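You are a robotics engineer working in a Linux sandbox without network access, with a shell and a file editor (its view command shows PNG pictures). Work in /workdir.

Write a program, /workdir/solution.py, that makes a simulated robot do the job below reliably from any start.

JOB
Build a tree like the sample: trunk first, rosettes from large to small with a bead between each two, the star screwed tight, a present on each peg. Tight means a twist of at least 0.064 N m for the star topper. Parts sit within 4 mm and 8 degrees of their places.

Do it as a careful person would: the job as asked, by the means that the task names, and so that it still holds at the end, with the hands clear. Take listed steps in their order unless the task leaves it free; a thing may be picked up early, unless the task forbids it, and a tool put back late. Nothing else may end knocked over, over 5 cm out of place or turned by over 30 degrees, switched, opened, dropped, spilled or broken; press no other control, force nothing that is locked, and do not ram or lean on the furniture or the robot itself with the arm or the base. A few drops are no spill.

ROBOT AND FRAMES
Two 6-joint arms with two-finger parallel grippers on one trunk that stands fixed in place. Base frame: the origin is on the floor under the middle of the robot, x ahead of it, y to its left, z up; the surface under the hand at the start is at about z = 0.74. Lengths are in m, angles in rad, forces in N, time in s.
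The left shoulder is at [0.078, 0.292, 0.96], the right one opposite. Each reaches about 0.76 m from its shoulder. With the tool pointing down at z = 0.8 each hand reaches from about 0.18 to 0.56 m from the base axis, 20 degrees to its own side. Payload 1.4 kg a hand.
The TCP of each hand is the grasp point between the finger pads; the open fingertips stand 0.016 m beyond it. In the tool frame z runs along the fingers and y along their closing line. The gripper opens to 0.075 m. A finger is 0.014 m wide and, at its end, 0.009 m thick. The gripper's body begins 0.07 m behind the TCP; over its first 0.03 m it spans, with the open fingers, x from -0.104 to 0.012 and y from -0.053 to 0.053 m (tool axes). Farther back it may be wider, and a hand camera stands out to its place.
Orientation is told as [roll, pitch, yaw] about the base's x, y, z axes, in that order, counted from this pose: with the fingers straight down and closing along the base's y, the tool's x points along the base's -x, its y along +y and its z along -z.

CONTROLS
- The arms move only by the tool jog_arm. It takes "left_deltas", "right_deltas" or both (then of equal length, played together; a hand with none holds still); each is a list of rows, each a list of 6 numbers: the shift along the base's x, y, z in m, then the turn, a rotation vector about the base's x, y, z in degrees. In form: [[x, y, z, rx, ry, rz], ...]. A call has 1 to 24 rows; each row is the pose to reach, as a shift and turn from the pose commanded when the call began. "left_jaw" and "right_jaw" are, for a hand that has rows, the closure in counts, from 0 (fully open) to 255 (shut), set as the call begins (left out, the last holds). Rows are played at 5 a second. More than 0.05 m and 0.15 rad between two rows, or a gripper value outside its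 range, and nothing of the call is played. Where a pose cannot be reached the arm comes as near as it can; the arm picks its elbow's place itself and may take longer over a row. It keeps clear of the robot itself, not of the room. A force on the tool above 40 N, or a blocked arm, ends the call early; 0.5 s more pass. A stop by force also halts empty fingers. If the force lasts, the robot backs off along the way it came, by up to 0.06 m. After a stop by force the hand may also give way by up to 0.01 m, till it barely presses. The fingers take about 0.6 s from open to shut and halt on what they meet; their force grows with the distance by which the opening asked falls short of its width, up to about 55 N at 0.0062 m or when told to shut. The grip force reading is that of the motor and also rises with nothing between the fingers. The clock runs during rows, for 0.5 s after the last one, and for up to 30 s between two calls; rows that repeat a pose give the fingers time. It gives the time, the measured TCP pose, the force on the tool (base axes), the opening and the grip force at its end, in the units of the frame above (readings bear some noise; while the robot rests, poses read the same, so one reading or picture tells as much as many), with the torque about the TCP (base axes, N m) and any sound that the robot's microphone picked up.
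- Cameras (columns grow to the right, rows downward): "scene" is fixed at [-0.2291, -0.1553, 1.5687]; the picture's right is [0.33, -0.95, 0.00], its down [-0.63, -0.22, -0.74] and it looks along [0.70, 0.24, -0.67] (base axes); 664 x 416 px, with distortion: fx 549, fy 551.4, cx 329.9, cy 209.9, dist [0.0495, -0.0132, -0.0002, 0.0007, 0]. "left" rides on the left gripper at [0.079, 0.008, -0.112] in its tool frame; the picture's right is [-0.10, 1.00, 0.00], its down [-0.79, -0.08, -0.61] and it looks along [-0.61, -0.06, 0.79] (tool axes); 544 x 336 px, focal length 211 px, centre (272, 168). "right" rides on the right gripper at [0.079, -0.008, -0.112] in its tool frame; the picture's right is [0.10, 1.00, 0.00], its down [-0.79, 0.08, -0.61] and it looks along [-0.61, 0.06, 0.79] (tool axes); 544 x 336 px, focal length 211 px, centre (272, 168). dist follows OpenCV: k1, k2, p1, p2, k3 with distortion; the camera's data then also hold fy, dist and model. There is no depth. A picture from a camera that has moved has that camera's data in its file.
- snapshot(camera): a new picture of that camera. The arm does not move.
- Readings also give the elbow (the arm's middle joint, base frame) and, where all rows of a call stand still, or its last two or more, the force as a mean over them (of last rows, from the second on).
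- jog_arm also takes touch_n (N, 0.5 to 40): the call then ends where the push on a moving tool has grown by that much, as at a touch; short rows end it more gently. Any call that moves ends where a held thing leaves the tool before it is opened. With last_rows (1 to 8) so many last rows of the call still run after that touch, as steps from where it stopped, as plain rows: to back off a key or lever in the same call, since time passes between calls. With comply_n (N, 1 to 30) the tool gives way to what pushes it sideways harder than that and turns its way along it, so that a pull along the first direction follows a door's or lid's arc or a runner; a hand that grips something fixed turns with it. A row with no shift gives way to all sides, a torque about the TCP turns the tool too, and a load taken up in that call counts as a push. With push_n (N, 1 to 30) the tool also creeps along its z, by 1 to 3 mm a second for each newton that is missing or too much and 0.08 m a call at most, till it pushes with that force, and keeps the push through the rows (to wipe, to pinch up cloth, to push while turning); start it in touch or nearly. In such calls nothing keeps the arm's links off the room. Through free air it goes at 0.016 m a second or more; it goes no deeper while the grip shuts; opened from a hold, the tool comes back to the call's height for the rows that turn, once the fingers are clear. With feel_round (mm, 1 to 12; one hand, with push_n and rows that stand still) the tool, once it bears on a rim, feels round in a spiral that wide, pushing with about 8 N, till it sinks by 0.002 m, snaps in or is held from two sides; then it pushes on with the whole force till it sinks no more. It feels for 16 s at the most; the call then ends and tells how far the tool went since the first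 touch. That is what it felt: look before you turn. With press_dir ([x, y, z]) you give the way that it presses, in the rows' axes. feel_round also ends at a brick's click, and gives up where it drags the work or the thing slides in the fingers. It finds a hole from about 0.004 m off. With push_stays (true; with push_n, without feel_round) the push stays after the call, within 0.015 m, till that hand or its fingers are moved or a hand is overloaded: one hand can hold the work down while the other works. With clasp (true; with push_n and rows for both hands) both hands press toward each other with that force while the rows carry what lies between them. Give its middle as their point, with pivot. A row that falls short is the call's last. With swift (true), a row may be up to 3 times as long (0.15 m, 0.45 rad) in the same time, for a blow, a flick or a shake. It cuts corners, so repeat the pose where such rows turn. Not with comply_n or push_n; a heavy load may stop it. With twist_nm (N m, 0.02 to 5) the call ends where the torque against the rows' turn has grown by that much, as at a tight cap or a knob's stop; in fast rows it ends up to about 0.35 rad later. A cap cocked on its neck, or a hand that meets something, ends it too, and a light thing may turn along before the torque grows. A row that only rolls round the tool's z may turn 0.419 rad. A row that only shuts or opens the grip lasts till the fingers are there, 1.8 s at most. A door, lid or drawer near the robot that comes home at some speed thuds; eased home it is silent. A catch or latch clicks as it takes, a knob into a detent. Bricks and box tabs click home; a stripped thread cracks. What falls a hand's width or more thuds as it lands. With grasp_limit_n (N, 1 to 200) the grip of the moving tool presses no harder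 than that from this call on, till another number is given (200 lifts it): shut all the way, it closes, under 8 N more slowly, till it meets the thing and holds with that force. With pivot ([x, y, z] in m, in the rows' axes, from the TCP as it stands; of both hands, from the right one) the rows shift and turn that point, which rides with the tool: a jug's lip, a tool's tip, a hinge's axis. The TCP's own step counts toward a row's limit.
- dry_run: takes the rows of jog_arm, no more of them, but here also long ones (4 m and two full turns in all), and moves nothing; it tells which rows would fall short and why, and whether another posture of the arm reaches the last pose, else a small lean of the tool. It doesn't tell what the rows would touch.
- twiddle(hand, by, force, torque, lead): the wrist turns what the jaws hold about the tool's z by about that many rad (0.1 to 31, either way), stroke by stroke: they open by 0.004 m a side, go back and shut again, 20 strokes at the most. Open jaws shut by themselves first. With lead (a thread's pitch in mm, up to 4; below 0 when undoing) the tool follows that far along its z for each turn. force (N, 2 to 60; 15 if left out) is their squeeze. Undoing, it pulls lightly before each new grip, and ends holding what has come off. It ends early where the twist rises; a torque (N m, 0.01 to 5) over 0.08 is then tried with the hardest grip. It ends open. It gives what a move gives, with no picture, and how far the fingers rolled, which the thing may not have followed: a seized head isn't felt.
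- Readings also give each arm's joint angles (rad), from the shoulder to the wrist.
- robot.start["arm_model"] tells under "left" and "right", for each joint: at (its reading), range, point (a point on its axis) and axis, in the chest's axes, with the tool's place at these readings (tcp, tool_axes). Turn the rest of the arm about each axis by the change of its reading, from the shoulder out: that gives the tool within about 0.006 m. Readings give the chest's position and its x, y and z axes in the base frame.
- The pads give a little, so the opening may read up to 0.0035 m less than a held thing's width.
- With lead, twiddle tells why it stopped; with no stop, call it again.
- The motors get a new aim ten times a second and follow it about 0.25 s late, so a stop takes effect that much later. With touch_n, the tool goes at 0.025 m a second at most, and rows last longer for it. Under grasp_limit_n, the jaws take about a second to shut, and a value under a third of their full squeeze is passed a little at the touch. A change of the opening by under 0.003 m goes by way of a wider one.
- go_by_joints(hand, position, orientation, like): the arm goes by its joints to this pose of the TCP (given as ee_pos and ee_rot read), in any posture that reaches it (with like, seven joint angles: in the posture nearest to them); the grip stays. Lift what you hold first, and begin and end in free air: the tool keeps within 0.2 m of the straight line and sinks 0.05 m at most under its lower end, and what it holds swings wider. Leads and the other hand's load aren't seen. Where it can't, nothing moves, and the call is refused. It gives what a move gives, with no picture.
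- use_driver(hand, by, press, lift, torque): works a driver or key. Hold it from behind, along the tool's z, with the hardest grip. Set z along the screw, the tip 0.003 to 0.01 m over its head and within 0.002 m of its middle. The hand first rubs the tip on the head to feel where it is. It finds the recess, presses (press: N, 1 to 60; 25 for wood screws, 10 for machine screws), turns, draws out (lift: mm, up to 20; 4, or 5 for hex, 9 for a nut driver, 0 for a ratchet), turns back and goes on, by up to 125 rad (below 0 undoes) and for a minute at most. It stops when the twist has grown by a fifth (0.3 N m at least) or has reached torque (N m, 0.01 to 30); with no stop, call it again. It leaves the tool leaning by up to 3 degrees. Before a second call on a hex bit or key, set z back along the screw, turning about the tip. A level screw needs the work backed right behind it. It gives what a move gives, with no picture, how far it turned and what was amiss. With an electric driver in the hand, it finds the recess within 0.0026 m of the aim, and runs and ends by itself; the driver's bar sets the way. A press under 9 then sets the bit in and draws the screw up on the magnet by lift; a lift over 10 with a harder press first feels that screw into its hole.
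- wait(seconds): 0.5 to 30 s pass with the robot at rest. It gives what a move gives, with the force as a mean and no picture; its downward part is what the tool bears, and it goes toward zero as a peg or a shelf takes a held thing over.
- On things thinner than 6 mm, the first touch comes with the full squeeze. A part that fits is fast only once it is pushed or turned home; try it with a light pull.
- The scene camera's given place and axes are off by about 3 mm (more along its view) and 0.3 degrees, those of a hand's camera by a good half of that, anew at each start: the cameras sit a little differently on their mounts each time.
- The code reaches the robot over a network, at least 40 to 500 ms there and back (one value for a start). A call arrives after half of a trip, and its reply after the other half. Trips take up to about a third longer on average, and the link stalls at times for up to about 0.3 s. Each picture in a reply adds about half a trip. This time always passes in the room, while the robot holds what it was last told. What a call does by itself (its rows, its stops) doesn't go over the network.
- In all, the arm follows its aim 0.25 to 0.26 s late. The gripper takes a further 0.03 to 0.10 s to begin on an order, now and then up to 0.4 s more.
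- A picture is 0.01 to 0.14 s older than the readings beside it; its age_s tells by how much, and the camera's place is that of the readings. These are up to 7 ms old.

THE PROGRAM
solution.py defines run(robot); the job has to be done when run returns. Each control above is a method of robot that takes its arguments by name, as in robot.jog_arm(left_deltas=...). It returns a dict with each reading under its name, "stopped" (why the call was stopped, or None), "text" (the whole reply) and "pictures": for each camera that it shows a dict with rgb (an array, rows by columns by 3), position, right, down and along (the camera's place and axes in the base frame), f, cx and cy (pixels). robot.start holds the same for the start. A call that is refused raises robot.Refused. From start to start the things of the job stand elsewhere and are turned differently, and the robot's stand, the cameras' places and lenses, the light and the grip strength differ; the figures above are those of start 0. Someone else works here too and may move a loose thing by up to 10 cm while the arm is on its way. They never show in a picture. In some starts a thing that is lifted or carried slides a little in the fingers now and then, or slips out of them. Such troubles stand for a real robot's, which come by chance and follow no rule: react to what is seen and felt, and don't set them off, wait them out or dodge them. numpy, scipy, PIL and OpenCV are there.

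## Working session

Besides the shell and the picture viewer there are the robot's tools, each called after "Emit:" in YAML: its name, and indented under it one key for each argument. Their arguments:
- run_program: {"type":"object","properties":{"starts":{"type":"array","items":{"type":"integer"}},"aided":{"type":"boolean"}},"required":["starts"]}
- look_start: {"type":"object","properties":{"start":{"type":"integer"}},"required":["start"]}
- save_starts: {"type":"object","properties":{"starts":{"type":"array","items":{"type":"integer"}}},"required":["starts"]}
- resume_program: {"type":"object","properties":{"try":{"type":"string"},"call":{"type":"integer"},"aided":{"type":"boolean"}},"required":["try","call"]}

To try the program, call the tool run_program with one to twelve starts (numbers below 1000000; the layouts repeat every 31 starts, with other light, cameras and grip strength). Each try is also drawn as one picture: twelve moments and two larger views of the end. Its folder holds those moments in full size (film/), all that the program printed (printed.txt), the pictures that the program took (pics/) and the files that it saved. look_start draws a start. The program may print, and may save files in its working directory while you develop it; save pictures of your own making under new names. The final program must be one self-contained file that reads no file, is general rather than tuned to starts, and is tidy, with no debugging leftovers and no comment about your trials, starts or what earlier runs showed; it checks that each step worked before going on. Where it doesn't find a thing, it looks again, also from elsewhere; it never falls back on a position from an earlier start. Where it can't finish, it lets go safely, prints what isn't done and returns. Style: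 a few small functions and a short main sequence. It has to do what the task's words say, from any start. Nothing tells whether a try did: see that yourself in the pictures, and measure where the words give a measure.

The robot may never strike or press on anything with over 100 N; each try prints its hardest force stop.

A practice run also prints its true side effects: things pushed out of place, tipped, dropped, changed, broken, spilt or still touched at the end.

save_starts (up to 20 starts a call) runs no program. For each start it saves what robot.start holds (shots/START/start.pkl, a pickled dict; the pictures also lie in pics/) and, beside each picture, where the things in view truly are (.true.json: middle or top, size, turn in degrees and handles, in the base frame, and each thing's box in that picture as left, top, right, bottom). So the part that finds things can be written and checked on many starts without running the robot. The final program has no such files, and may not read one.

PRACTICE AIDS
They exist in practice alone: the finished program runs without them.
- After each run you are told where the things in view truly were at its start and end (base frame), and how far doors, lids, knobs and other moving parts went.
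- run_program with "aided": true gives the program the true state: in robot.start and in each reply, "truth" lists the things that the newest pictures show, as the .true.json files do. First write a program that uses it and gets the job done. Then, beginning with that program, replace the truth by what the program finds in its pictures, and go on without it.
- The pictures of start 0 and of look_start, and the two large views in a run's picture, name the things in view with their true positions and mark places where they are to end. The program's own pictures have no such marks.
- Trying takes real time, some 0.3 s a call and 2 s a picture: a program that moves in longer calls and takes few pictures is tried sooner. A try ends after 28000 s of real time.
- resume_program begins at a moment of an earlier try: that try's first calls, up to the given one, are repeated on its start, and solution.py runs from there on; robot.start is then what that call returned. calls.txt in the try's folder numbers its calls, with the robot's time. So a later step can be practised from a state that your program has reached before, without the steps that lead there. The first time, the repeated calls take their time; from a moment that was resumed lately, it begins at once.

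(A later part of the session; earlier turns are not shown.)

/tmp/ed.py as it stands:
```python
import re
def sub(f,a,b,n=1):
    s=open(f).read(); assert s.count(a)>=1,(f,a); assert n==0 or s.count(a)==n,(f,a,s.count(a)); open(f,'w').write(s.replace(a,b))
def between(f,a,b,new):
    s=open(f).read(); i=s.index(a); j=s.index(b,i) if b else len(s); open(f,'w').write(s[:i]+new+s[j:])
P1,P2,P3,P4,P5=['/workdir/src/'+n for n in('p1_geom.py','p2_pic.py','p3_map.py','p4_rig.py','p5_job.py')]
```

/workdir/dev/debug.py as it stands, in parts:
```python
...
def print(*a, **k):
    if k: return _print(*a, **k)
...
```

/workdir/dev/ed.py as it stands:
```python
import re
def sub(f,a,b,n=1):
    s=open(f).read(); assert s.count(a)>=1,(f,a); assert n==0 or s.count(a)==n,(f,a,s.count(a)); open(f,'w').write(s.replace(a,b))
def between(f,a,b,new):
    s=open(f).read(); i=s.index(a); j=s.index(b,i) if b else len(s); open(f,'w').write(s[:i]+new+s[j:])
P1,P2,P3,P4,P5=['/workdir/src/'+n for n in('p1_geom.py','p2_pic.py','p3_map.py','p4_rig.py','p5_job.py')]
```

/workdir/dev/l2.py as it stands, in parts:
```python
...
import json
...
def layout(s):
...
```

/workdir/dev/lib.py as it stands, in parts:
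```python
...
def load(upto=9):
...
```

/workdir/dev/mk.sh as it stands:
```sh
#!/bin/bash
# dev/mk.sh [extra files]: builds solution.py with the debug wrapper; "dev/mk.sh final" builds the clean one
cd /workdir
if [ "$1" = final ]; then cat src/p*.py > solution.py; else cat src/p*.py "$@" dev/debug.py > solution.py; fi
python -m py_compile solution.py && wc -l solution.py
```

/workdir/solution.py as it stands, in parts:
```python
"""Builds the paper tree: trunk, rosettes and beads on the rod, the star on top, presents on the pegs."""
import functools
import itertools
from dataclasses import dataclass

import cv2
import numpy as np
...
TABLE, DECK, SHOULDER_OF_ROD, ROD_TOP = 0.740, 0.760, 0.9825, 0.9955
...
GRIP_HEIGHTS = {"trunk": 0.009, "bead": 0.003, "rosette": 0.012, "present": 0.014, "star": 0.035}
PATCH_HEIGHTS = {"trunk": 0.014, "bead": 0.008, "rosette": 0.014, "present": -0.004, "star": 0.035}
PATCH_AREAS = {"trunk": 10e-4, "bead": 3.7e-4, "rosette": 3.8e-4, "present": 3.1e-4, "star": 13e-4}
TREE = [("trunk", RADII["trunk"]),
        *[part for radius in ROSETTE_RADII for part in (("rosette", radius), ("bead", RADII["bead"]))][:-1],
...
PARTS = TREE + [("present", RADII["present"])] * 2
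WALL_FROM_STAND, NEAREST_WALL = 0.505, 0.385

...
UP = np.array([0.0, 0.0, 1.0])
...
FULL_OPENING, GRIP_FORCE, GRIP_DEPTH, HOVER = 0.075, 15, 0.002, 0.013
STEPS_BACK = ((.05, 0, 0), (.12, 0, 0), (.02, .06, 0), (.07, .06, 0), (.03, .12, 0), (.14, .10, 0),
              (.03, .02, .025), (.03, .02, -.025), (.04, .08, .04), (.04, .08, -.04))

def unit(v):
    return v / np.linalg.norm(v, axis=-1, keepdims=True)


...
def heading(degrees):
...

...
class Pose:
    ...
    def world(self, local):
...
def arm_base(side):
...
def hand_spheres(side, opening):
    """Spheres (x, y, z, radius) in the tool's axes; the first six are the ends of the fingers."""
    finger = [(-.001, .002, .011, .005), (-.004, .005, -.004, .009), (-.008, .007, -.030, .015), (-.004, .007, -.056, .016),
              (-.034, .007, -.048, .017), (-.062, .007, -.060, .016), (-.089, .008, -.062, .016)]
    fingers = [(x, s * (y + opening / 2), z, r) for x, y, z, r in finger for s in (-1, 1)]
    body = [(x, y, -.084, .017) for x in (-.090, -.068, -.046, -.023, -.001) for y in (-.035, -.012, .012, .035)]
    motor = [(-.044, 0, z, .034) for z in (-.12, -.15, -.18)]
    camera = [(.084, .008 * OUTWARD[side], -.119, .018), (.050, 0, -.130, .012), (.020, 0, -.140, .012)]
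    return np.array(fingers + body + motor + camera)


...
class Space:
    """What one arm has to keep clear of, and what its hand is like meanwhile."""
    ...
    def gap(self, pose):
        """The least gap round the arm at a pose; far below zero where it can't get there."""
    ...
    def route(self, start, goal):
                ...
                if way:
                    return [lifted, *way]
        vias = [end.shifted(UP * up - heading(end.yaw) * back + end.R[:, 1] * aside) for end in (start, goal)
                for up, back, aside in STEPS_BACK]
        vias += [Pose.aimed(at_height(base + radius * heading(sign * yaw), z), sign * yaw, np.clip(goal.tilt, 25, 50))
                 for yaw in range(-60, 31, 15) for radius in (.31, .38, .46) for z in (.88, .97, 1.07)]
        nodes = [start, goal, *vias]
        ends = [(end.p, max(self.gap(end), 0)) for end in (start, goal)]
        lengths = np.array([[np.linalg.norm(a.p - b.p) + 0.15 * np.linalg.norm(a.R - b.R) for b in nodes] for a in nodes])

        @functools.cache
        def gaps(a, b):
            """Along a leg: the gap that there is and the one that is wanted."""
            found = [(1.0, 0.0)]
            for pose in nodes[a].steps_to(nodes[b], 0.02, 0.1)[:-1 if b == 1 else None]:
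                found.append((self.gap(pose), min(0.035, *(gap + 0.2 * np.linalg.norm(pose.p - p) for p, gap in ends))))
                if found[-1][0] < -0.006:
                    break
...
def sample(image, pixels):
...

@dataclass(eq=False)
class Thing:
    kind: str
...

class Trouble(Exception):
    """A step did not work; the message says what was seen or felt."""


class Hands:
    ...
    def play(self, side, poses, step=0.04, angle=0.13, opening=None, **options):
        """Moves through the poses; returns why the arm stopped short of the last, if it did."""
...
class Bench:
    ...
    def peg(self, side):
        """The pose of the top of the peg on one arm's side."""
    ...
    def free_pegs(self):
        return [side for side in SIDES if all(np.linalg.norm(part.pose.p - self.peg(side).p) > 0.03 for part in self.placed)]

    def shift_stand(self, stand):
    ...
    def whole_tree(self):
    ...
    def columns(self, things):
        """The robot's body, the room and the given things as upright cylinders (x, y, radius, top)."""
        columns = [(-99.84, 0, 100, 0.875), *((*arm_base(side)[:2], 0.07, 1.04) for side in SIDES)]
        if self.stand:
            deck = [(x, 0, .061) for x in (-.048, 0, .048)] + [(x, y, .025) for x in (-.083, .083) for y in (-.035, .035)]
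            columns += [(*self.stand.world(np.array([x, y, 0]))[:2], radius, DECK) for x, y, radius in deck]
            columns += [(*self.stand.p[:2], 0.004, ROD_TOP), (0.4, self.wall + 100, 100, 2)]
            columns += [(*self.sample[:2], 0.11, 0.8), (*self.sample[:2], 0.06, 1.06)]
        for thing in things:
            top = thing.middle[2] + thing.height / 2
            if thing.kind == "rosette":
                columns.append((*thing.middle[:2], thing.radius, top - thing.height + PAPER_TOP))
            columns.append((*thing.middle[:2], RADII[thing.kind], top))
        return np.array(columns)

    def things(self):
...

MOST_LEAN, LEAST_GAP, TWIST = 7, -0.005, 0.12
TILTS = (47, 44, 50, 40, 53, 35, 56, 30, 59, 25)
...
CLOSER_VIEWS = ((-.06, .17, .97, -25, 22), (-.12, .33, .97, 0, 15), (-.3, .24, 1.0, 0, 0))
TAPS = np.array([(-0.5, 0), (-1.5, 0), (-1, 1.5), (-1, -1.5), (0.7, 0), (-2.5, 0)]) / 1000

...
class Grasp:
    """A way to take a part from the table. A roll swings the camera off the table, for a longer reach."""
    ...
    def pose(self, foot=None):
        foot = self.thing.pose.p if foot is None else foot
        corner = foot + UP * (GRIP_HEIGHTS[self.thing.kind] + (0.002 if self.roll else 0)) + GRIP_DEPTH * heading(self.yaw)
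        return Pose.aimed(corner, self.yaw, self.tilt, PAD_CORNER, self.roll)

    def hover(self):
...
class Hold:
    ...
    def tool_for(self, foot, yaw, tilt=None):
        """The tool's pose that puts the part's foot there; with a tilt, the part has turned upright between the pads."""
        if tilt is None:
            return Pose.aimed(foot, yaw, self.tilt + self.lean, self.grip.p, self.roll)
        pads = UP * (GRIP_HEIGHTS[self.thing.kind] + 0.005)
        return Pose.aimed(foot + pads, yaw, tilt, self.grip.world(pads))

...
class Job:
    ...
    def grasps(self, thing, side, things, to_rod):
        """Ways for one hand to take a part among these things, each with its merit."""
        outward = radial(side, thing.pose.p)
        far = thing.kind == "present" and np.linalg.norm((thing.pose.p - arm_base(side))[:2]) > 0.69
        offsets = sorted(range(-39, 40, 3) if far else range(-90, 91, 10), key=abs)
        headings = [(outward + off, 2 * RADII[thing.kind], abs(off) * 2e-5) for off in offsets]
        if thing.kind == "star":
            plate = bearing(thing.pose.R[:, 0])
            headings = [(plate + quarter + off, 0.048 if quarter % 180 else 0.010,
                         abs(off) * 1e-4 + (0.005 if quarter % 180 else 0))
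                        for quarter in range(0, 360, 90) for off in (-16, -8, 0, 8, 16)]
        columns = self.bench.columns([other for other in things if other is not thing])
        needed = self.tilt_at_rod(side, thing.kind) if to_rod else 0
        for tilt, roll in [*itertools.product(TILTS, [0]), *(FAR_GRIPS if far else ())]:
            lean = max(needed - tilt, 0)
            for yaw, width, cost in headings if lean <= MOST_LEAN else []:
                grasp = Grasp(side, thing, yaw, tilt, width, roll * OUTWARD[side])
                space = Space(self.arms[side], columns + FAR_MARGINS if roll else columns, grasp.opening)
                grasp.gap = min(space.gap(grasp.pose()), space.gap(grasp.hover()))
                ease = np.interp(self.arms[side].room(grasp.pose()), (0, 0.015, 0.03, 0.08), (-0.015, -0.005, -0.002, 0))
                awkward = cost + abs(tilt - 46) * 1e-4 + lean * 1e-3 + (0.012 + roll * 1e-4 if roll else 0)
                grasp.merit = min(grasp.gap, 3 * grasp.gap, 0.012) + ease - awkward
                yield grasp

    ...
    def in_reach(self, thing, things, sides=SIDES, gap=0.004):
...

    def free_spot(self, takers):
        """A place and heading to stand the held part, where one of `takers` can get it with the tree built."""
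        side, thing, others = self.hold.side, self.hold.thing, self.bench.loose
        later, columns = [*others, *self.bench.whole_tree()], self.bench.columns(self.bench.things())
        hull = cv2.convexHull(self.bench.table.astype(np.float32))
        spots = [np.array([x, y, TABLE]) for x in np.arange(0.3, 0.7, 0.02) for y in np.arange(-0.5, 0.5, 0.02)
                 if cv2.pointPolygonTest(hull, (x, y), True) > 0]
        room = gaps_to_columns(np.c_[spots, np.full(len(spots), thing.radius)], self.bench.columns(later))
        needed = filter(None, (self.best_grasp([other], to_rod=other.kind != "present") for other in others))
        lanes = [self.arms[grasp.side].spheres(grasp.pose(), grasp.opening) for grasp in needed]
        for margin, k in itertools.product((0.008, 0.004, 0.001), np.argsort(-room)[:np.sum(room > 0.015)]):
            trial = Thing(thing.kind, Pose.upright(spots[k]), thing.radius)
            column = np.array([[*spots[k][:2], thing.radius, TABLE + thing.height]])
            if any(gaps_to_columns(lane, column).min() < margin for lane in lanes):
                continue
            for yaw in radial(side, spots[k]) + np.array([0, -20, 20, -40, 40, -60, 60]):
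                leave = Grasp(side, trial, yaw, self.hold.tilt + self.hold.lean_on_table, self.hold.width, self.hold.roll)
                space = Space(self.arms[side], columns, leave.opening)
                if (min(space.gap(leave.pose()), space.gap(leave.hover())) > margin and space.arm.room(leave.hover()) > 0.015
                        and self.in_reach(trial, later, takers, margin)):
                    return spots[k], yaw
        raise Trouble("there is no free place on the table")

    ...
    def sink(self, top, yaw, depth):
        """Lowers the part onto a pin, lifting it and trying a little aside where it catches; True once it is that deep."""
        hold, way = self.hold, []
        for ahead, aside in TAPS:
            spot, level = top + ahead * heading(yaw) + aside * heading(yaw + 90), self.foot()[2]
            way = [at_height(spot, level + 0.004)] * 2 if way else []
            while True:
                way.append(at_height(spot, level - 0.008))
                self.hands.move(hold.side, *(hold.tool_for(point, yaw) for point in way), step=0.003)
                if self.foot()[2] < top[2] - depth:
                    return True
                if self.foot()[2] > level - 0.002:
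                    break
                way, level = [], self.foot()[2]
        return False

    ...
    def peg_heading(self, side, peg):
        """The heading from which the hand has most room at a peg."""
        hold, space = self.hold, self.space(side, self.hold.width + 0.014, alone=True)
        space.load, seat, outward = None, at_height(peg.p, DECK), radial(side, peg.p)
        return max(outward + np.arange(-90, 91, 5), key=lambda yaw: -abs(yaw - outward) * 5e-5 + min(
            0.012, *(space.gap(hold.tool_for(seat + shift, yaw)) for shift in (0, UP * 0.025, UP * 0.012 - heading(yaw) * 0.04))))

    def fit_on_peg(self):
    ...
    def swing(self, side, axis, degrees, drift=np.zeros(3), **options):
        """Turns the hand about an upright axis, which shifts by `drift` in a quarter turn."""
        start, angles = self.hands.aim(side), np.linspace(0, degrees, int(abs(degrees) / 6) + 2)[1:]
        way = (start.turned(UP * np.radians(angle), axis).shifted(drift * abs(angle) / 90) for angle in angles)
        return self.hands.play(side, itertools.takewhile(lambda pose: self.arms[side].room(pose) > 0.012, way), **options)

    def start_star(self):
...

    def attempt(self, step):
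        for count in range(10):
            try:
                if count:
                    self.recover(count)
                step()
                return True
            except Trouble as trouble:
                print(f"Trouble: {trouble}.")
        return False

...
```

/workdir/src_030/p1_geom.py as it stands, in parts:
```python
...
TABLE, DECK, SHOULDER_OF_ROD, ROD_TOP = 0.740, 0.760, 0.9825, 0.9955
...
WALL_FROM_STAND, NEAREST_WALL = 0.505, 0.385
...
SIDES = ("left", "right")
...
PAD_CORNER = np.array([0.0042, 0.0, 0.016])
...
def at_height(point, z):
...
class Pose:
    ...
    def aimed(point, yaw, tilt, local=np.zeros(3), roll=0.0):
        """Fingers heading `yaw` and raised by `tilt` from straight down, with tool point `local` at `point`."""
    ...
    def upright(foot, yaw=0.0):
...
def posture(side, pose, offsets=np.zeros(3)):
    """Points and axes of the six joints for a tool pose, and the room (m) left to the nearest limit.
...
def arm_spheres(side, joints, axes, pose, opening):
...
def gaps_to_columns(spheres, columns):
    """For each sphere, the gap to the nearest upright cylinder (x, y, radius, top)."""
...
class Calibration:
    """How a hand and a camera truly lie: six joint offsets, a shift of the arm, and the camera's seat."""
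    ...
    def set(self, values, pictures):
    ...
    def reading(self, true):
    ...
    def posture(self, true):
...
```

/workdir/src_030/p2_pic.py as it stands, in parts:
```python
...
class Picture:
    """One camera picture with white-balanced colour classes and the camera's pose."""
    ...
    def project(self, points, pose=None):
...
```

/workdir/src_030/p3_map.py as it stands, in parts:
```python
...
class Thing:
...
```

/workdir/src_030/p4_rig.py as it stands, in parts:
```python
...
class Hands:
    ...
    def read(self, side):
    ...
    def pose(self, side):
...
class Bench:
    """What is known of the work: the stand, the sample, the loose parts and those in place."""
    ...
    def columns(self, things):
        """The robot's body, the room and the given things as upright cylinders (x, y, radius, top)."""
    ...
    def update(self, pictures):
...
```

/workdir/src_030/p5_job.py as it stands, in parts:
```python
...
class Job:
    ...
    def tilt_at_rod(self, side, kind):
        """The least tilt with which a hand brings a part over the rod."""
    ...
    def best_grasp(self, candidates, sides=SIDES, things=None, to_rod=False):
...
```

```bash
cd /workdir; cat > dev/mv.py <<'EOF'
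"mover's displacements over runs"
import sys,pickle,glob,re,numpy as np,os
for d in sorted(sum((glob.glob(f'/workdir/runs/{r}_start*') for r in sys.argv[1:]),[])):
    try: P=pickle.load(open(d+'/debug.pkl','rb'))[0]
    except Exception: continue
    log=open(d+'/log.txt').read()
    sets=[np.array(eval(m))[:2]/1e3 for m in re.findall(r'SET DOWN at (\[.*?\])',log)]
    known=[]; out=[]; last={}
    for n,p in enumerate(P):
        for t in p['truth'] or []:
            if not any(k in t['name'] for k in('bead','rosette','trunk','present','star top')): continue
            c=np.array(t['centre'])
            if c[2]>{'star topper':.776,'round present':.757,'tree trunk':.756}.get(t['name'],.752): continue
            key=(t['name'],round(t['size'][0],2) if 'ros' in t['name'] else 0)
            m=[k for k in known if k[0]==key and np.linalg.norm(k[1]-c[:2])<.012]
            if m: m[0][2]=n; continue
            if n>6 and not any(np.linalg.norm(s-c[:2])<.015 for s in sets):
                cand=[k for k in known if k[0]==key and np.linalg.norm(k[1]-c[:2])<.11]
                out.append((t['name'],c[:2].tolist(),'t%.0f'%p['state']['time'],[(k[1].tolist()) for k in cand][:2], t['tilt']))
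            known.append([key,c[:2],n])
    for o in out: print(os.path.basename(d),*o)
EOF
OMP_NUM_THREADS=1 python dev/mv.py 018 019 021 029 030 | cut -c1-150
```

```text
029_start160 round present [0.71, 0.059] t77 [[0.722, 0.055], [0.729, -0.005]] 0
029_start160 round present [0.769, 0.039] t154 [[0.722, 0.055], [0.729, -0.005]] 0
029_start179 tree trunk [0.39, -0.196] t104 [[0.413, -0.291]] 0
029_start181 paper rosette [0.463, 0.351] t282 [[0.378, 0.311]] 0
029_start184 paper rosette [0.521, -0.448] t496 [[0.454, -0.406]] 0
029_start76 round present [0.74, -0.084] t1377 [[0.708, -0.087]] 0
029_start78 tree trunk [0.302, -0.259] t43 [[0.324, -0.191]] 0
030_start186 spacer bead [0.37, -0.074] t489 [[0.446, -0.079], [0.331, 0.013]] 0
030_start198 paper rosette [0.402, -0.307] t389 [[0.374, -0.231]] 0
```

```bash
cd /workdir; cat > dev/x5.py <<'EOF'
"near parts: best gap with and without the rod's tilt; table's front edge"
import sys; sys.path.insert(0,'/workdir/dev')
from lib import *
from l2 import layout
G=load(); globals().update(G)
for n in (11,10,0,6):
    T=layout(n); S=pickle.load(open(f'/workdir/shots/{n}/start.pkl','rb'))
    class R: start=S
    J=Job(R); B=J.bench; st=[t for t in T if t['name']=='tree stand'][0]
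    B.stand=Pose.upright(at_height(st['centre'],ROD_TOP),st['yaw']); B.sample=B.stand.p+[.33,0,0]; B.wall=B.stand.p[1]+WALL_FROM_STAND
    print(n,B.stand.p,[J.tilt_at_rod(s,'bead') for s in SIDES])
    for x in (.2,.23,.26,.29):
        row=[]
        for y in (-.3,-.2,-.1,0,.1,.2,.3):
            t=Thing('bead',Pose.upright([x,y,TABLE]),.011); B.loose=[t]
            a,b=J.best_grasp([t],to_rod=True),J.best_grasp([t])
            row.append('%3.0f/%3.0f(t%d)'%(a.gap*1e3,b.gap*1e3,a.tilt))
        print(x,*row)
    if n==11:
        p=Picture('scene',S['pictures']['scene']); im=S['pictures']['scene']['rgb'].copy()
        for x in (.1,.15,.2,.25,.3):
            for y in np.arange(-.5,.51,.1):
                u=p.project(np.array([x,y,TABLE])); cv2.circle(im,tuple(int(v) for v in u),2,(255,0,0) if x!=.2 else (0,0,255),-1)
        cv2.imwrite('/workdir/dev/a.png',im[...,::-1])
EOF
OMP_NUM_THREADS=1 python dev/x5.py
```

```text
11 [ 0.505  -0.12    0.9955] [50, 26]
0.2   3/  3(t53)   9/  9(t50)   7/  7(t50)   5/  5(t50)   7/  7(t50)   9/  9(t50)   3/  3(t53)
0.23  11/ 19(t50)  11/ 19(t50)  19/ 14(t47)  18/ 18(t47)  14/ 14(t47)  19/ 19(t47)  19/ 19(t47)
0.26  11/ 19(t50)  19/ 19(t47)  19/ 15(t47)  18/ 18(t47)  15/ 15(t47)  19/ 19(t47)  19/ 19(t47)
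0.29  19/ 19(t47)  19/ 19(t47)  19/ 19(t47)  17/ 17(t47)  19/ 19(t47)  19/ 19(t47)  19/ 19(t47)
10 [ 0.41   -0.07    0.9955] [32, 20]
0.2   3/  3(t53)   3/  3(t53)   3/  3(t50)   5/  5(t50)  11/ 11(t50)   9/  9(t50)   3/  3(t53)
0.23  19/ 19(t47)  19/ 19(t47)  14/ 14(t47)  18/ 18(t47)  14/ 14(t47)  19/ 19(t47)  19/ 19(t47)
0.26  19/ 19(t47)  19/ 19(t47)  15/ 15(t47)  18/ 18(t47)  15/ 15(t47)  19/ 19(t47)  19/ 19(t47)
0.29  19/ 19(t47)  19/ 19(t47)  19/ 19(t47)  17/ 17(t47)  19/ 19(t47)  19/ 19(t47)  19/ 19(t47)
0 [0.489  0.07   0.9955] [27, 42]
0.2   3/  3(t53)   9/  9(t50)   7/  7(t50)   5/  5(t50)   7/  7(t50)   9/  9(t50)   3/  3(t53)
0.23  19/ 19(t47)  19/ 19(t47)  14/ 14(t47)  18/ 18(t47)  14/ 14(t47)  19/ 19(t47)  19/ 19(t47)
0.26  19/ 19(t47)  19/ 19(t47)  15/ 15(t47)  18/ 18(t47)  15/ 15(t47)  19/ 19(t47)  19/ 19(t47)
0.29  19/ 19(t47)  19/ 19(t47)  19/ 19(t47)  17/ 17(t47)  19/ 19(t47)  19/ 19(t47)  19/ 19(t47)
6 [ 0.56   -0.106   0.9955] [57, 36]
0.2   3/  3(t53)   3/  9(t53)   2/  7(t53)   5/  5(t50)   7/  7(t50)   9/  9(t50)   3/  3(t53)
0.23   8/ 19(t35)  18/ 19(t47)  19/ 14(t47)  18/ 18(t47)  14/ 14(t47)  19/ 19(t47)  19/ 19(t47)
0.26  20/ 19(t40)  19/ 19(t47)  19/ 15(t47)  18/ 18(t47)  15/ 15(t47)  19/ 19(t47)  19/ 19(t47)
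0.29  19/ 19(t47)  19/ 19(t47)  19/ 19(t47)  17/ 17(t47)  19/ 19(t47)  19/ 19(t47)  19/ 19(t47)
```

View /workdir/dev/a.png

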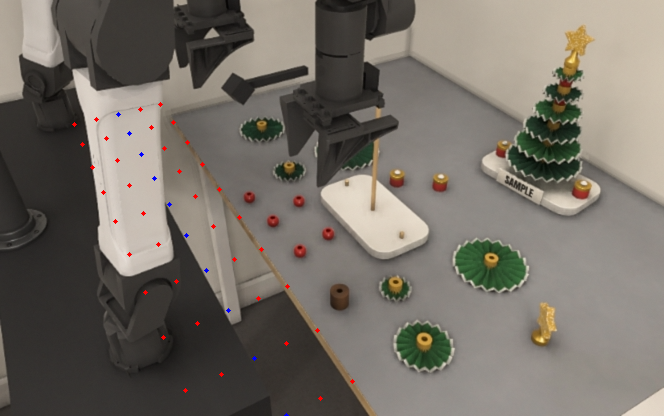

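```bash
cd /workdir; cat > dev/x6.py <<'EOF'
import sys; sys.path.insert(0,'/workdir/dev')
from lib import *
G=load(); globals().update(G)
P,F,cal=pickle.load(open('/workdir/runs/030_start196/debug.pkl','rb'))
C=Calibration('left'); C.set(cal['left'],[])
print(np.degrees(cal['left'][:6]).round(1),C.shift)
cols=Bench().columns([])
for name,p,yaw,tilt in(('stopped',[.280,.0245,.7726],-52,47),('ok',[.2803,.0193,.7707],-52,46),('high',[.2666,.036,.793],-52,25)):
    T=Pose.aimed(np.array(p),yaw,tilt,PAD_CORNER); R=C.reading(T)
    for lab,pose in(('true',T),('read',R)):
        j,a,room=posture('left',pose); S=arm_spheres('left',j,a,pose,.045)
        g=[gaps_to_columns(S,cols[k:k+1]) for k in range(3)]
        print(name,lab,'room %.3f'%room,'yaw %.0f tilt %.0f'%(pose.yaw,pose.tilt),[(int(x.argmin()),round(x.min()*1e3),S[x.argmin()].round(3).tolist()) for x in g[:2]])
EOF
OMP_NUM_THREADS=1 python dev/x6.py; grep -h "out of reach" runs/0{18,19,21,28,29,30}_start*/log.txt | grep play | cut -c1-150; sed -n 137p runs/030_start196/calls.txt | cut -c1-600
```

```text
[-0.3  0.3  0.1  2.9 -0.3  2.4] [0.0137 0.0004 0.0023]
stopped true room 0.080 yaw -52 tilt 47 [(37, 14, [0.192, 0.15, 0.806, 0.018]), (44, 56, [0.163, 0.172, 1.059, 0.04])]
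stopped read room 0.072 yaw -50 tilt 50 [(37, 4, [0.181, 0.139, 0.805, 0.018]), (44, 50, [0.154, 0.173, 1.059, 0.04])]
ok true room 0.088 yaw -52 tilt 46 [(37, 15, [0.193, 0.144, 0.807, 0.018]), (43, 61, [0.154, 0.18, 1.097, 0.04])]
ok read room 0.080 yaw -50 tilt 49 [(37, 4, [0.182, 0.133, 0.806, 0.018]), (44, 56, [0.157, 0.167, 1.059, 0.04])]
high true room 0.165 yaw -52 tilt 25 [(37, 16, [0.193, 0.143, 0.882, 0.018]), (43, 101, [0.17, 0.16, 1.131, 0.04])]
high read room 0.157 yaw -49 tilt 28 [(37, 4, [0.182, 0.132, 0.878, 0.018]), (43, 96, [0.161, 0.162, 1.131, 0.04])]
 704.4       play 487 r at [328.0, -287.8, 777.3] yt -22 44 lag [0.0, 0.0, 0.0] w 49.6 F [0.9, -0.3, -1.2] Tz 0.02 right hand out of reach, approached
 253.1       play 137 l at [280.0, 24.5, 772.6] yt -52 47 lag [0.0, 0.0, 0.0] w 45.0 F [0.2, 0.4, 1.0] Tz 0.0 left hand out of reach, approached as fa
137 253.1 s jog_arm
```

```bash
cd /workdir; python - <<'EOF'
import sys; sys.path.insert(0,'/tmp')
from ed import *
sub(P4,"(-99.84, 0, 100, 0.875)","(-99.83, 0, 100, 0.875)")
EOF
dev/mk.sh final; python -m pyflakes solution.py 2>&1 | head; awk 'length>120{print FILENAME": "FNR": "length}' src/p*.py; python - <<'EOF'
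import ast,re,collections
s=open('/workdir/solution.py').read(); t=ast.parse(s)
names=collections.Counter(re.findall(r'[A-Za-z_]\w*',s))
defs=[n.name for n in ast.walk(t) if isinstance(n,(ast.FunctionDef,ast.ClassDef))]
consts=[x.id for n in t.body if isinstance(n,ast.Assign) for tt in n.targets for x in ast.walk(tt) if isinstance(x,ast.Name)]
print('unused',[d for d in defs+consts if names[d]<2]); print('once',[d for d in defs+consts if names[d]==2])
print(len(defs),sorted([(n.end_lineno-n.lineno+1,n.name) for n in ast.walk(t) if isinstance(n,ast.FunctionDef)])[-14:])
EOF
grep -n "#" solution.py | cut -c1-160
```

```text
1598 solution.py
python3.13: No module named pyflakes
src/p1_geom.py: 167: 124
src/p1_geom.py: 274: 122
src/p4_rig.py: 109: 125
src/p4_rig.py: 129: 122
src/p5_job.py: 31: 123
src/p5_job.py: 65: 121
src/p5_job.py: 174: 121
src/p5_job.py: 295: 122
src/p5_job.py: 297: 125
src/p5_job.py: 375: 123
src/p5_job.py: 458: 130
src/p5_job.py: 482: 122
unused []
once ['hand_spheres', 'star_arm', 'bare_rod', 'find_edges', 'blobs', 'sharpened', 'spot_fingertips', 'rosette_radius', 'find_parts', 'evidence', 'upright_line', 'Hands', 'Bench', 'Hold', 'Job', 'reading', 'on_plane', 'company', 'all_found', 'may_be_loose', 'calibrate', 'look_poses', 'close_look', 'offset_from', 'line_up', 'sink', 'settle_doubt', 'peg_heading', 'fit_on_peg', 'start_star', 'find_star', 'screw_star', 'gets_hidden', 'bring_forward', 'pick_present', 'recover', 'withdraw', 'PAPER_RIM', 'PAPER_TOP', 'PATCH_AREAS', 'WALL_FROM_STAND', 'NEAREST_WALL', 'FOREARM_BEND', 'WRIST_DROP', 'WRIST', 'WRIST_RANGE', 'CAMERA', 'GRIP_DEPTH', 'STEPS_BACK', 'COLOURS', 'TWIST', 'TILTS', 'FAR_GRIPS', 'FAR_MARGINS', 'OVERVIEWS', 'CLOSER_VIEWS', 'TAPS']
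192 [(17, 'pick'), (17, 'play'), (17, 'watch'), (20, 'outline'), (20, 'screw_star'), (20, 'stroke'), (21, 'adjust'), (21, 'posture'), (21, 'take'), (22, 'free_spot'), (23, 'grasps'), (25, 'search_shape'), (32, 'fit_shape'), (38, 'route')]
11:# The work, in metres. Heights of the stand count from the floor, those of parts from their foot.
26:# The robot. Points on the hand are given in the tool's axes.
299:# Hue range (degrees) and least saturation of each material, in log ratios of red, green and blue.
954:# Tilts and rolls at the limit of the reach, where the hand needs more room beside things than above them.
956:# Where the left hand looks from (x, y, z, yaw, tilt): over the whole table, and closer, counted from the stand.
1039:    # Getting about
1096:    # Taking and leaving parts
1268:    # Fitting parts onto the rod and the pegs
1425:    # The star
1503:    # The steps of the job
```

```bash
cd /workdir; python - <<'EOF'
import sys; sys.path.insert(0,'/tmp')
from ed import *
sub(P1,'"""Builds the paper tree: trunk, rosettes and beads on the rod, the star on top, presents on the pegs."""',
'''"""Builds the paper tree: trunk, rosettes and beads on the rod, the star on top, presents on the pegs.

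The first pictures map the table and show how the hands truly lie. Each part is then looked at closely, taken,
lined up over its pin by both hands' cameras, guided down and looked at in its place. After any trouble the
table is mapped anew and the step is tried again.
"""''')
sub(P1,'''PATCH_HEIGHTS = {''','''# The patch of colour by which a part shows from afar: the height at which it seems to lie, and its area.
PATCH_HEIGHTS = {''')
sub(P1,'''TREE = [("trunk"''','''# The parts as (kind, radius), in the order of building.
TREE = [("trunk"''')
sub(P1,'''WALL_FROM_STAND, NEAREST''','''# The wall to the left: its distance from the stand, and the room that is assumed until the stand is found.
WALL_FROM_STAND, NEAREST''')
sub(P1,'''STEPS_BACK = (''','''# Shifts (up, back, aside) by which a hand may leave a pose or come to it.
STEPS_BACK = (''')
sub(P1,'''def unit(v):''','''# Geometry and the arms

def unit(v):''')
sub(P1,'''    finger = [(-.001, .002, .011, .005), (-.004, .005, -.004, .009), (-.008, .007, -.030, .015), (-.004, .007, -.056, .016),
              (-.034, .007, -.048, .017), (-.062, .007, -.060, .016), (-.089, .008, -.062, .016)]''',
'''    finger = [(-.001, .002, .011, .005), (-.004, .005, -.004, .009), (-.008, .007, -.030, .015),
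              (-.004, .007, -.056, .016), (-.034, .007, -.048, .017), (-.062, .007, -.060, .016),
              (-.089, .008, -.062, .016)]''')
sub(P1,'''        lengths = np.array([[np.linalg.norm(a.p - b.p) + 0.15 * np.linalg.norm(a.R - b.R) for b in nodes] for a in nodes])''',
'''        lengths = np.array([[np.linalg.norm(a.p - b.p) + 0.15 * np.linalg.norm(a.R - b.R) for b in nodes]
                            for a in nodes])''')
sub(P2,'''# Hue range''','''# Pictures and the outlines of parts

# Hue range''')
sub(P3,'''@dataclass(eq=False)
class Thing:''','''# Finding the work

@dataclass(eq=False)
class Thing:''')
sub(P4,'''class Trouble(Exception):''','''# The robot and what it knows

class Trouble(Exception):''')
sub(P4,'''        return [side for side in SIDES if all(np.linalg.norm(part.pose.p - self.peg(side).p) > 0.03 for part in self.placed)]''',
'''        return [side for side in SIDES
                if all(np.linalg.norm(part.pose.p - self.peg(side).p) > 0.03 for part in self.placed)]''')
between(P4,'''        columns = [(-99.83''','''        for thing in things:''','''        columns = [(0.17 - 100, 0, 100, 0.875), *((*arm_base(side)[:2], 0.07, 1.04) for side in SIDES)]
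        if self.stand:
            deck = [(x, 0, 0.061) for x in (-0.048, 0, 0.048)]
            deck += [(x, y, 0.025) for x in (-0.083, 0.083) for y in (-0.035, 0.035)]
            columns += [(*self.stand.world(np.array([x, y, 0]))[:2], radius, DECK) for x, y, radius in deck]
            columns += [(*self.stand.p[:2], 0.004, ROD_TOP), (0.4, self.wall + 100, 100, 2)]
            columns += [(*self.sample[:2], 0.11, 0.8), (*self.sample[:2], 0.06, 1.06)]
''')
sub(P4,'''as upright cylinders (x, y, radius, top)."""''','''as upright cylinders (x, y, radius, top).

        A flat face is a cylinder of 100 m radius."""''')
between(P5,'MOST_LEAN, LEAST_GAP','# Tilts and rolls','''# The job

# How far a part may lean on its way onto the rod (degrees), and the least gap with which a grasp is still tried.
MOST_LEAN, LEAST_GAP = 7, -0.005
# The rise in twist (N m) that counts as the star's stop; it asks for 0.064, and the rest allows for the arm's friction.
TWIST = 0.12
TILTS = (47, 44, 50, 40, 53, 35, 56, 30, 59, 25)
''')
sub(P5,'''TAPS = np''','''# Where a part that catches on its pin is tried in turn (ahead, aside).
TAPS = np''')
sub(P5,'''        corner = foot + UP * (GRIP_HEIGHTS[self.thing.kind] + (0.002 if self.roll else 0)) + GRIP_DEPTH * heading(self.yaw)
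''','''        height = GRIP_HEIGHTS[self.thing.kind] + (0.002 if self.roll else 0)
        corner = foot + UP * height + GRIP_DEPTH * heading(self.yaw)
''')
sub(P5,'''"""The tool's pose that puts the part's foot there; with a tilt, the part has turned upright between the pads."""''',
'''"""The tool's pose that puts the part's foot there; with a tilt, the part has swung upright in the pads."""''')
sub(P5,'''                ease = np.interp(self.arms[side].room(grasp.pose()), (0, 0.015, 0.03, 0.08), (-0.015, -0.005, -0.002, 0))
''','''                ease = np.interp(space.arm.room(grasp.pose()), (0, 0.015, 0.03, 0.08), (-0.015, -0.005, -0.002, 0))
''')
sub(P5,'''                leave = Grasp(side, trial, yaw, self.hold.tilt + self.hold.lean_on_table, self.hold.width, self.hold.roll)
                space = Space(self.arms[side], columns, leave.opening)
                if (min(space.gap(leave.pose()), space.gap(leave.hover())) > margin and space.arm.room(leave.hover()) > 0.015
                        and self.in_reach(trial, later, takers, margin)):
                    return spots[k], yaw
''','''                if self.gap_to_leave(trial, yaw) > margin and self.in_reach(trial, later, takers, margin):
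                    return spots[k], yaw
''')
sub(P5,'''        later, columns = [*others, *self.bench.whole_tree()], self.bench.columns(self.bench.things())
        hull = cv2.convexHull(self.bench.table.astype(np.float32))
''','''        later, hull = [*others, *self.bench.whole_tree()], cv2.convexHull(self.bench.table.astype(np.float32))
''')
sub(P5,'''    def free_spot(self, takers):''','''    def gap_to_leave(self, thing, yaw):
        """The least gap round the hand as it leaves the held part where `thing` stands."""
        hold = self.hold
        leave = Grasp(hold.side, thing, yaw, hold.tilt + hold.lean_on_table, hold.width, hold.roll)
        space = Space(self.arms[hold.side], self.bench.columns(self.bench.things()), leave.opening)
        return min(map(space.gap, (leave.pose(), leave.hover()))) if space.arm.room(leave.hover()) > 0.015 else -1.0

    def free_spot(self, takers):''')
sub(P5,'''"""Lowers the part onto a pin, lifting it and trying a little aside where it catches; True once it is that deep."""''',
'''"""Lowers the part onto a pin, trying again a little aside where it catches; True once it is that deep."""''')
sub(P5,'''        return max(outward + np.arange(-90, 91, 5), key=lambda yaw: -abs(yaw - outward) * 5e-5 + min(
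            0.012, *(space.gap(hold.tool_for(seat + shift, yaw)) for shift in (0, UP * 0.025, UP * 0.012 - heading(yaw) * 0.04))))
''','''
        def merit(yaw):
            way = (seat, seat + UP * 0.025, seat + UP * 0.012 - heading(yaw) * 0.04)
            return min(0.012, *(space.gap(hold.tool_for(foot, yaw)) for foot in way)) - abs(yaw - outward) * 5e-5

        return max(outward + np.arange(-90, 91, 5), key=merit)
''')
sub(P5,'''        return self.hands.play(side, itertools.takewhile(lambda pose: self.arms[side].room(pose) > 0.012, way), **options)
''','''        reachable = itertools.takewhile(lambda pose: self.arms[side].room(pose) > 0.012, way)
        return self.hands.play(side, reachable, **options)
''')
sub(P5,'''            except Trouble as trouble:''','''            except (Trouble, self.hands.robot.Refused, ValueError) as trouble:''')
sub(P5,'''    def attempt(self, step):
''','''    def attempt(self, step):
        """Does a step, again after each trouble; False if it won't work."""
''')
EOF
dev/mk.sh final; awk 'length>120{print FILENAME": "FNR": "length}' src/p*.py; grep -n -B3 -A3 "^# \(Geometry\|Pictures\|Finding\|The robot and\|The job\)" solution.py | cut -c1-100 | head -60; grep -n Refused dev/sim.py dev/debug.py | cut -c1-80
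```

```text
1637 solution.py
47-              (.03, .02, .025), (.03, .02, -.025), (.04, .08, .04), (.04, .08, -.04))
48-
49-
50:# Geometry and the arms
51-
52-def unit(v):
53-    return v / np.linalg.norm(v, axis=-1, keepdims=True)
--
309-        return None
310-
311-
312:# Pictures and the outlines of parts
313-
314-# Hue range (degrees) and least saturation of each material, in log ratios of red, green and blu
315-COLOURS = {"red": (-15, 22, 0.40), "brown": (22, 50, 0.17), "wood": (48, 76, 0.17),
--
547-    return np.linalg.lstsq(np.array(rows), np.array(values), rcond=None)[0]
548-
549-
550:# Finding the work
551-
552-@dataclass(eq=False)
553-class Thing:
--
783-    return stand_from_pegs(pictures, rod, 0) if score > 1.2 else None
784-
785-
786:# The robot and what it knows
787-
788-class Trouble(Exception):
789-    """A step did not work; the message says what was seen or felt."""
--
972-            self.table = np.array([self.stand.p[:2], *(thing.pose.p[:2] for thing in self.loose)
973-
974-
975:# The job
976-
977-# How far a part may lean on its way onto the rod (degrees), and the least gap with which a gras
978-MOST_LEAN, LEAST_GAP = 7, -0.005
dev/sim.py:8:    Refused=RuntimeError
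dev/debug.py:28:    def __init__(s, robot): s.r = robot; s.start = robot.start; 
```

```bash
cd /workdir; dev/mk.sh; (OMP_NUM_THREADS=1 python dev/sim.py > dev/sim.out 2>&1; echo done >> dev/sim.out) & sleep 570; cut -c1-200 dev/sim.out
```

```text
1715 solution.py
0 702s cpu 33 [] [] {}
1 748s cpu 84 [] ['MOVE@0 present [ 0.65 -0.12]->[ 0.66 -0.18]', 'MOVE@0 present [ 0.67 -0.06]->[0.58 0.08]'] {}
2 1059s cpu 69 ['Trouble: the part is not to be seen.', 'Not done: the second present'] [] {}
3 688s cpu 41 [] [] {}
4 676s cpu 47 [] [] {}
6 712s cpu 60 [] ['MOVE@0 present [ 0.67 -0.08]->[ 0.54 -0.4 ]'] {}
7 751s cpu 44 [] ['MOVE@13 present [0.57 0.12]->[ 0.44 -0.28]'] {}
8 695s cpu 54 [] [] {}
5 824s cpu 183 [] ['MOVE@0 present [0.72 0.06]->[ 0.58 -0.18]', 'pres:r+12/61 g1 r18', 'MOVE@0 present [ 0.73 -0.  ]->[ 0.46 -0.28]', 'MOVE@13 present [ 0.58 -0.18]->[ 0.46 -0.28]'] {'go': "-4@0('righ
10 687s cpu 34 [] [] {}
11 694s cpu 46 [] [] {}
12 707s cpu 38 [] [] {}
13 717s cpu 62 [] ['MOVE@0 present [ 0.65 -0.14]->[ 0.64 -0.2 ]'] {}
14 702s cpu 46 [] [] {}
9 729s cpu 258 [] ['MOVE@13 present [0.66 0.07]->[ 0.48 -0.24]'] {}
```

```bash
cd /workdir; for i in $(seq 57); do grep -q done$ dev/sim.out && break; sleep 10; done; tail -n +16 dev/sim.out | cut -c1-220
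```

```text
15 688s cpu 57 [] [] {}
16 708s cpu 36 [] [] {}
17 684s cpu 49 [] [] {}
19 751s cpu 256 [] ['MOVE@0 present [ 0.66 -0.06]->[ 0.52 -0.38]', 'MOVE@13 present [ 0.66 -0.14]->[0.52 0.22]'] {}
20 701s cpu 32 [] [] {}
21 728s cpu 52 [] ['MOVE@0 present [ 0.66 -0.09]->[ 0.56 -0.38]'] {}
18 762s cpu 382 [] ['pres:r+10/50 g2 r27', 'MOVE@0 present [ 0.71 -0.08]->[ 0.54 -0.28]', 'pres:r+40/56 g2 r45', 'MOVE@13 present [ 0.68 -0.13]->[0.54 0.22]'] {}
22 683s cpu 35 [] ['pres:r+50/56 g3 r47'] {}
23 673s cpu 48 [] [] {}
25 699s cpu 47 [] [] {}
26 688s cpu 33 [] [] {'go': "-108@13('right', [0.407, -0.045, 1.07], -12, 26, ['find_star', 'screw_star', 'attempt'], 'alone -0.108')", 'let_go': "-110@13('right', [0.407, -0.045, 1.07], -12, 26, ['attempt', 'run', 'simu
27 698s cpu 31 [] [] {}
```

```bash
cd /workdir; for i in $(seq 30); do grep -q done$ dev/sim.out && break; sleep 10; done; tail -n +28 dev/sim.out | cut -c1-220; grep -A32 "TAKE star" runs/029_start181/log.txt | grep -v locate | cut -c1-150 | sed -n '1p;18,30p'; grep "TAKE star" runs/0{29,30}_start*/log.txt | awk '{print $6,$7,$8,$9}' | sort | uniq -c
```

```text
24 734s cpu 241 [] ['pres:r+50/56 g3 r26', 'MOVE@13 present [ 0.65 -0.08]->[0.54 0.22]'] {}
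28 730s cpu 174 [] ['MOVE@13 present [ 0.67 -0.09]->[0.4  0.22]'] {}
30 690s cpu 32 [] [] {}
29 758s cpu 171 [] ['MOVE@0 present [ 0.62 -0.07]->[ 0.64 -0.18]', 'MOVE@13 present [ 0.68 -0.09]->[0.46 0.18]'] {}
done
 612.8 TAKE star r25 right yaw-7 tilt 25 roll 0 gap 16 room 90 [314.1, -376.7, 737.1] call 406
 638.4       play 421 r at [440.7, -49.0, 1022.3] yt 33 25 lag [-0.1, -0.3, 2.9] w 9.6 F [2.3, 0.3, 3.3] Tz -0.01 
 641.4       play 422 l at [355.5, 345.9, 1094.4] yt 15 43 lag [-2.1, 0.3, -1.1] w 74.7 F [0.0, -0.4, -1.6] Tz 0.0 
 642.7       play 423 l at [355.7, 345.8, 1094.5] yt 15 43 lag [-1.9, 0.2, -1.0] w 74.7 F [0.0, -1.2, -1.0] Tz -0.02 
 645.1       play 424 r at [442.0, -51.1, 1022.2] yt -12 25 lag [1.1, -1.9, 2.8] w 9.6 F [-1.2, -2.6, -1.6] Tz 0.04 
 646.5       play 425 r at [442.4, -50.3, 1021.7] yt -12 25 lag [1.6, -1.1, 2.3] w 49.2 F [-1.0, 0.4, 0.1] Tz 0.02 
 648.0       play 426 r at [413.3, -39.9, 1047.7] yt -12 25 lag [1.9, 3.1, -1.6] w 49.2 F [0.2, 0.3, -0.4] Tz 0.03 
 649.1       play 427 l at [357.7, 345.6, 1095.9] yt 15 43 lag [0.1, 0.0, 0.4] w 74.7 F [-0.4, -0.4, -1.2] Tz -0.02 
 650.4       play 428 l at [357.7, 345.7, 1095.9] yt 15 43 lag [0.1, 0.1, 0.4] w 74.7 F [-0.6, 0.2, -0.7] Tz -0.02 
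      1 left yaw+27 tilt 47
      1 right yaw+10 tilt 53
      1 right yaw+12 tilt 47
      1 right yaw+15 tilt 47
      1 right yaw+34 tilt 44
      1 right yaw+45 tilt 47
      1 right yaw+55 tilt 47
      1 right yaw+60 tilt 47
      1 right yaw+61 tilt 47
      1 right yaw+63 tilt 47
      1 right yaw+65 tilt 47
      1 right yaw+67 tilt 47
      1 right yaw+68 tilt 44
      1 right yaw+74 tilt 47
      1 right yaw-22 tilt 44
      1 right yaw-24 tilt 47
      1 right yaw-37 tilt 47
      1 right yaw-44 tilt 47
      1 right yaw-48 tilt 47
      1 right yaw-55 tilt 47
      1 right yaw-7 tilt 25
      1 right yaw-7 tilt 50
      1 right yaw-71 tilt 44
```

```bash
cd /workdir; cp -r src src_031
```

```text
(no output)
```

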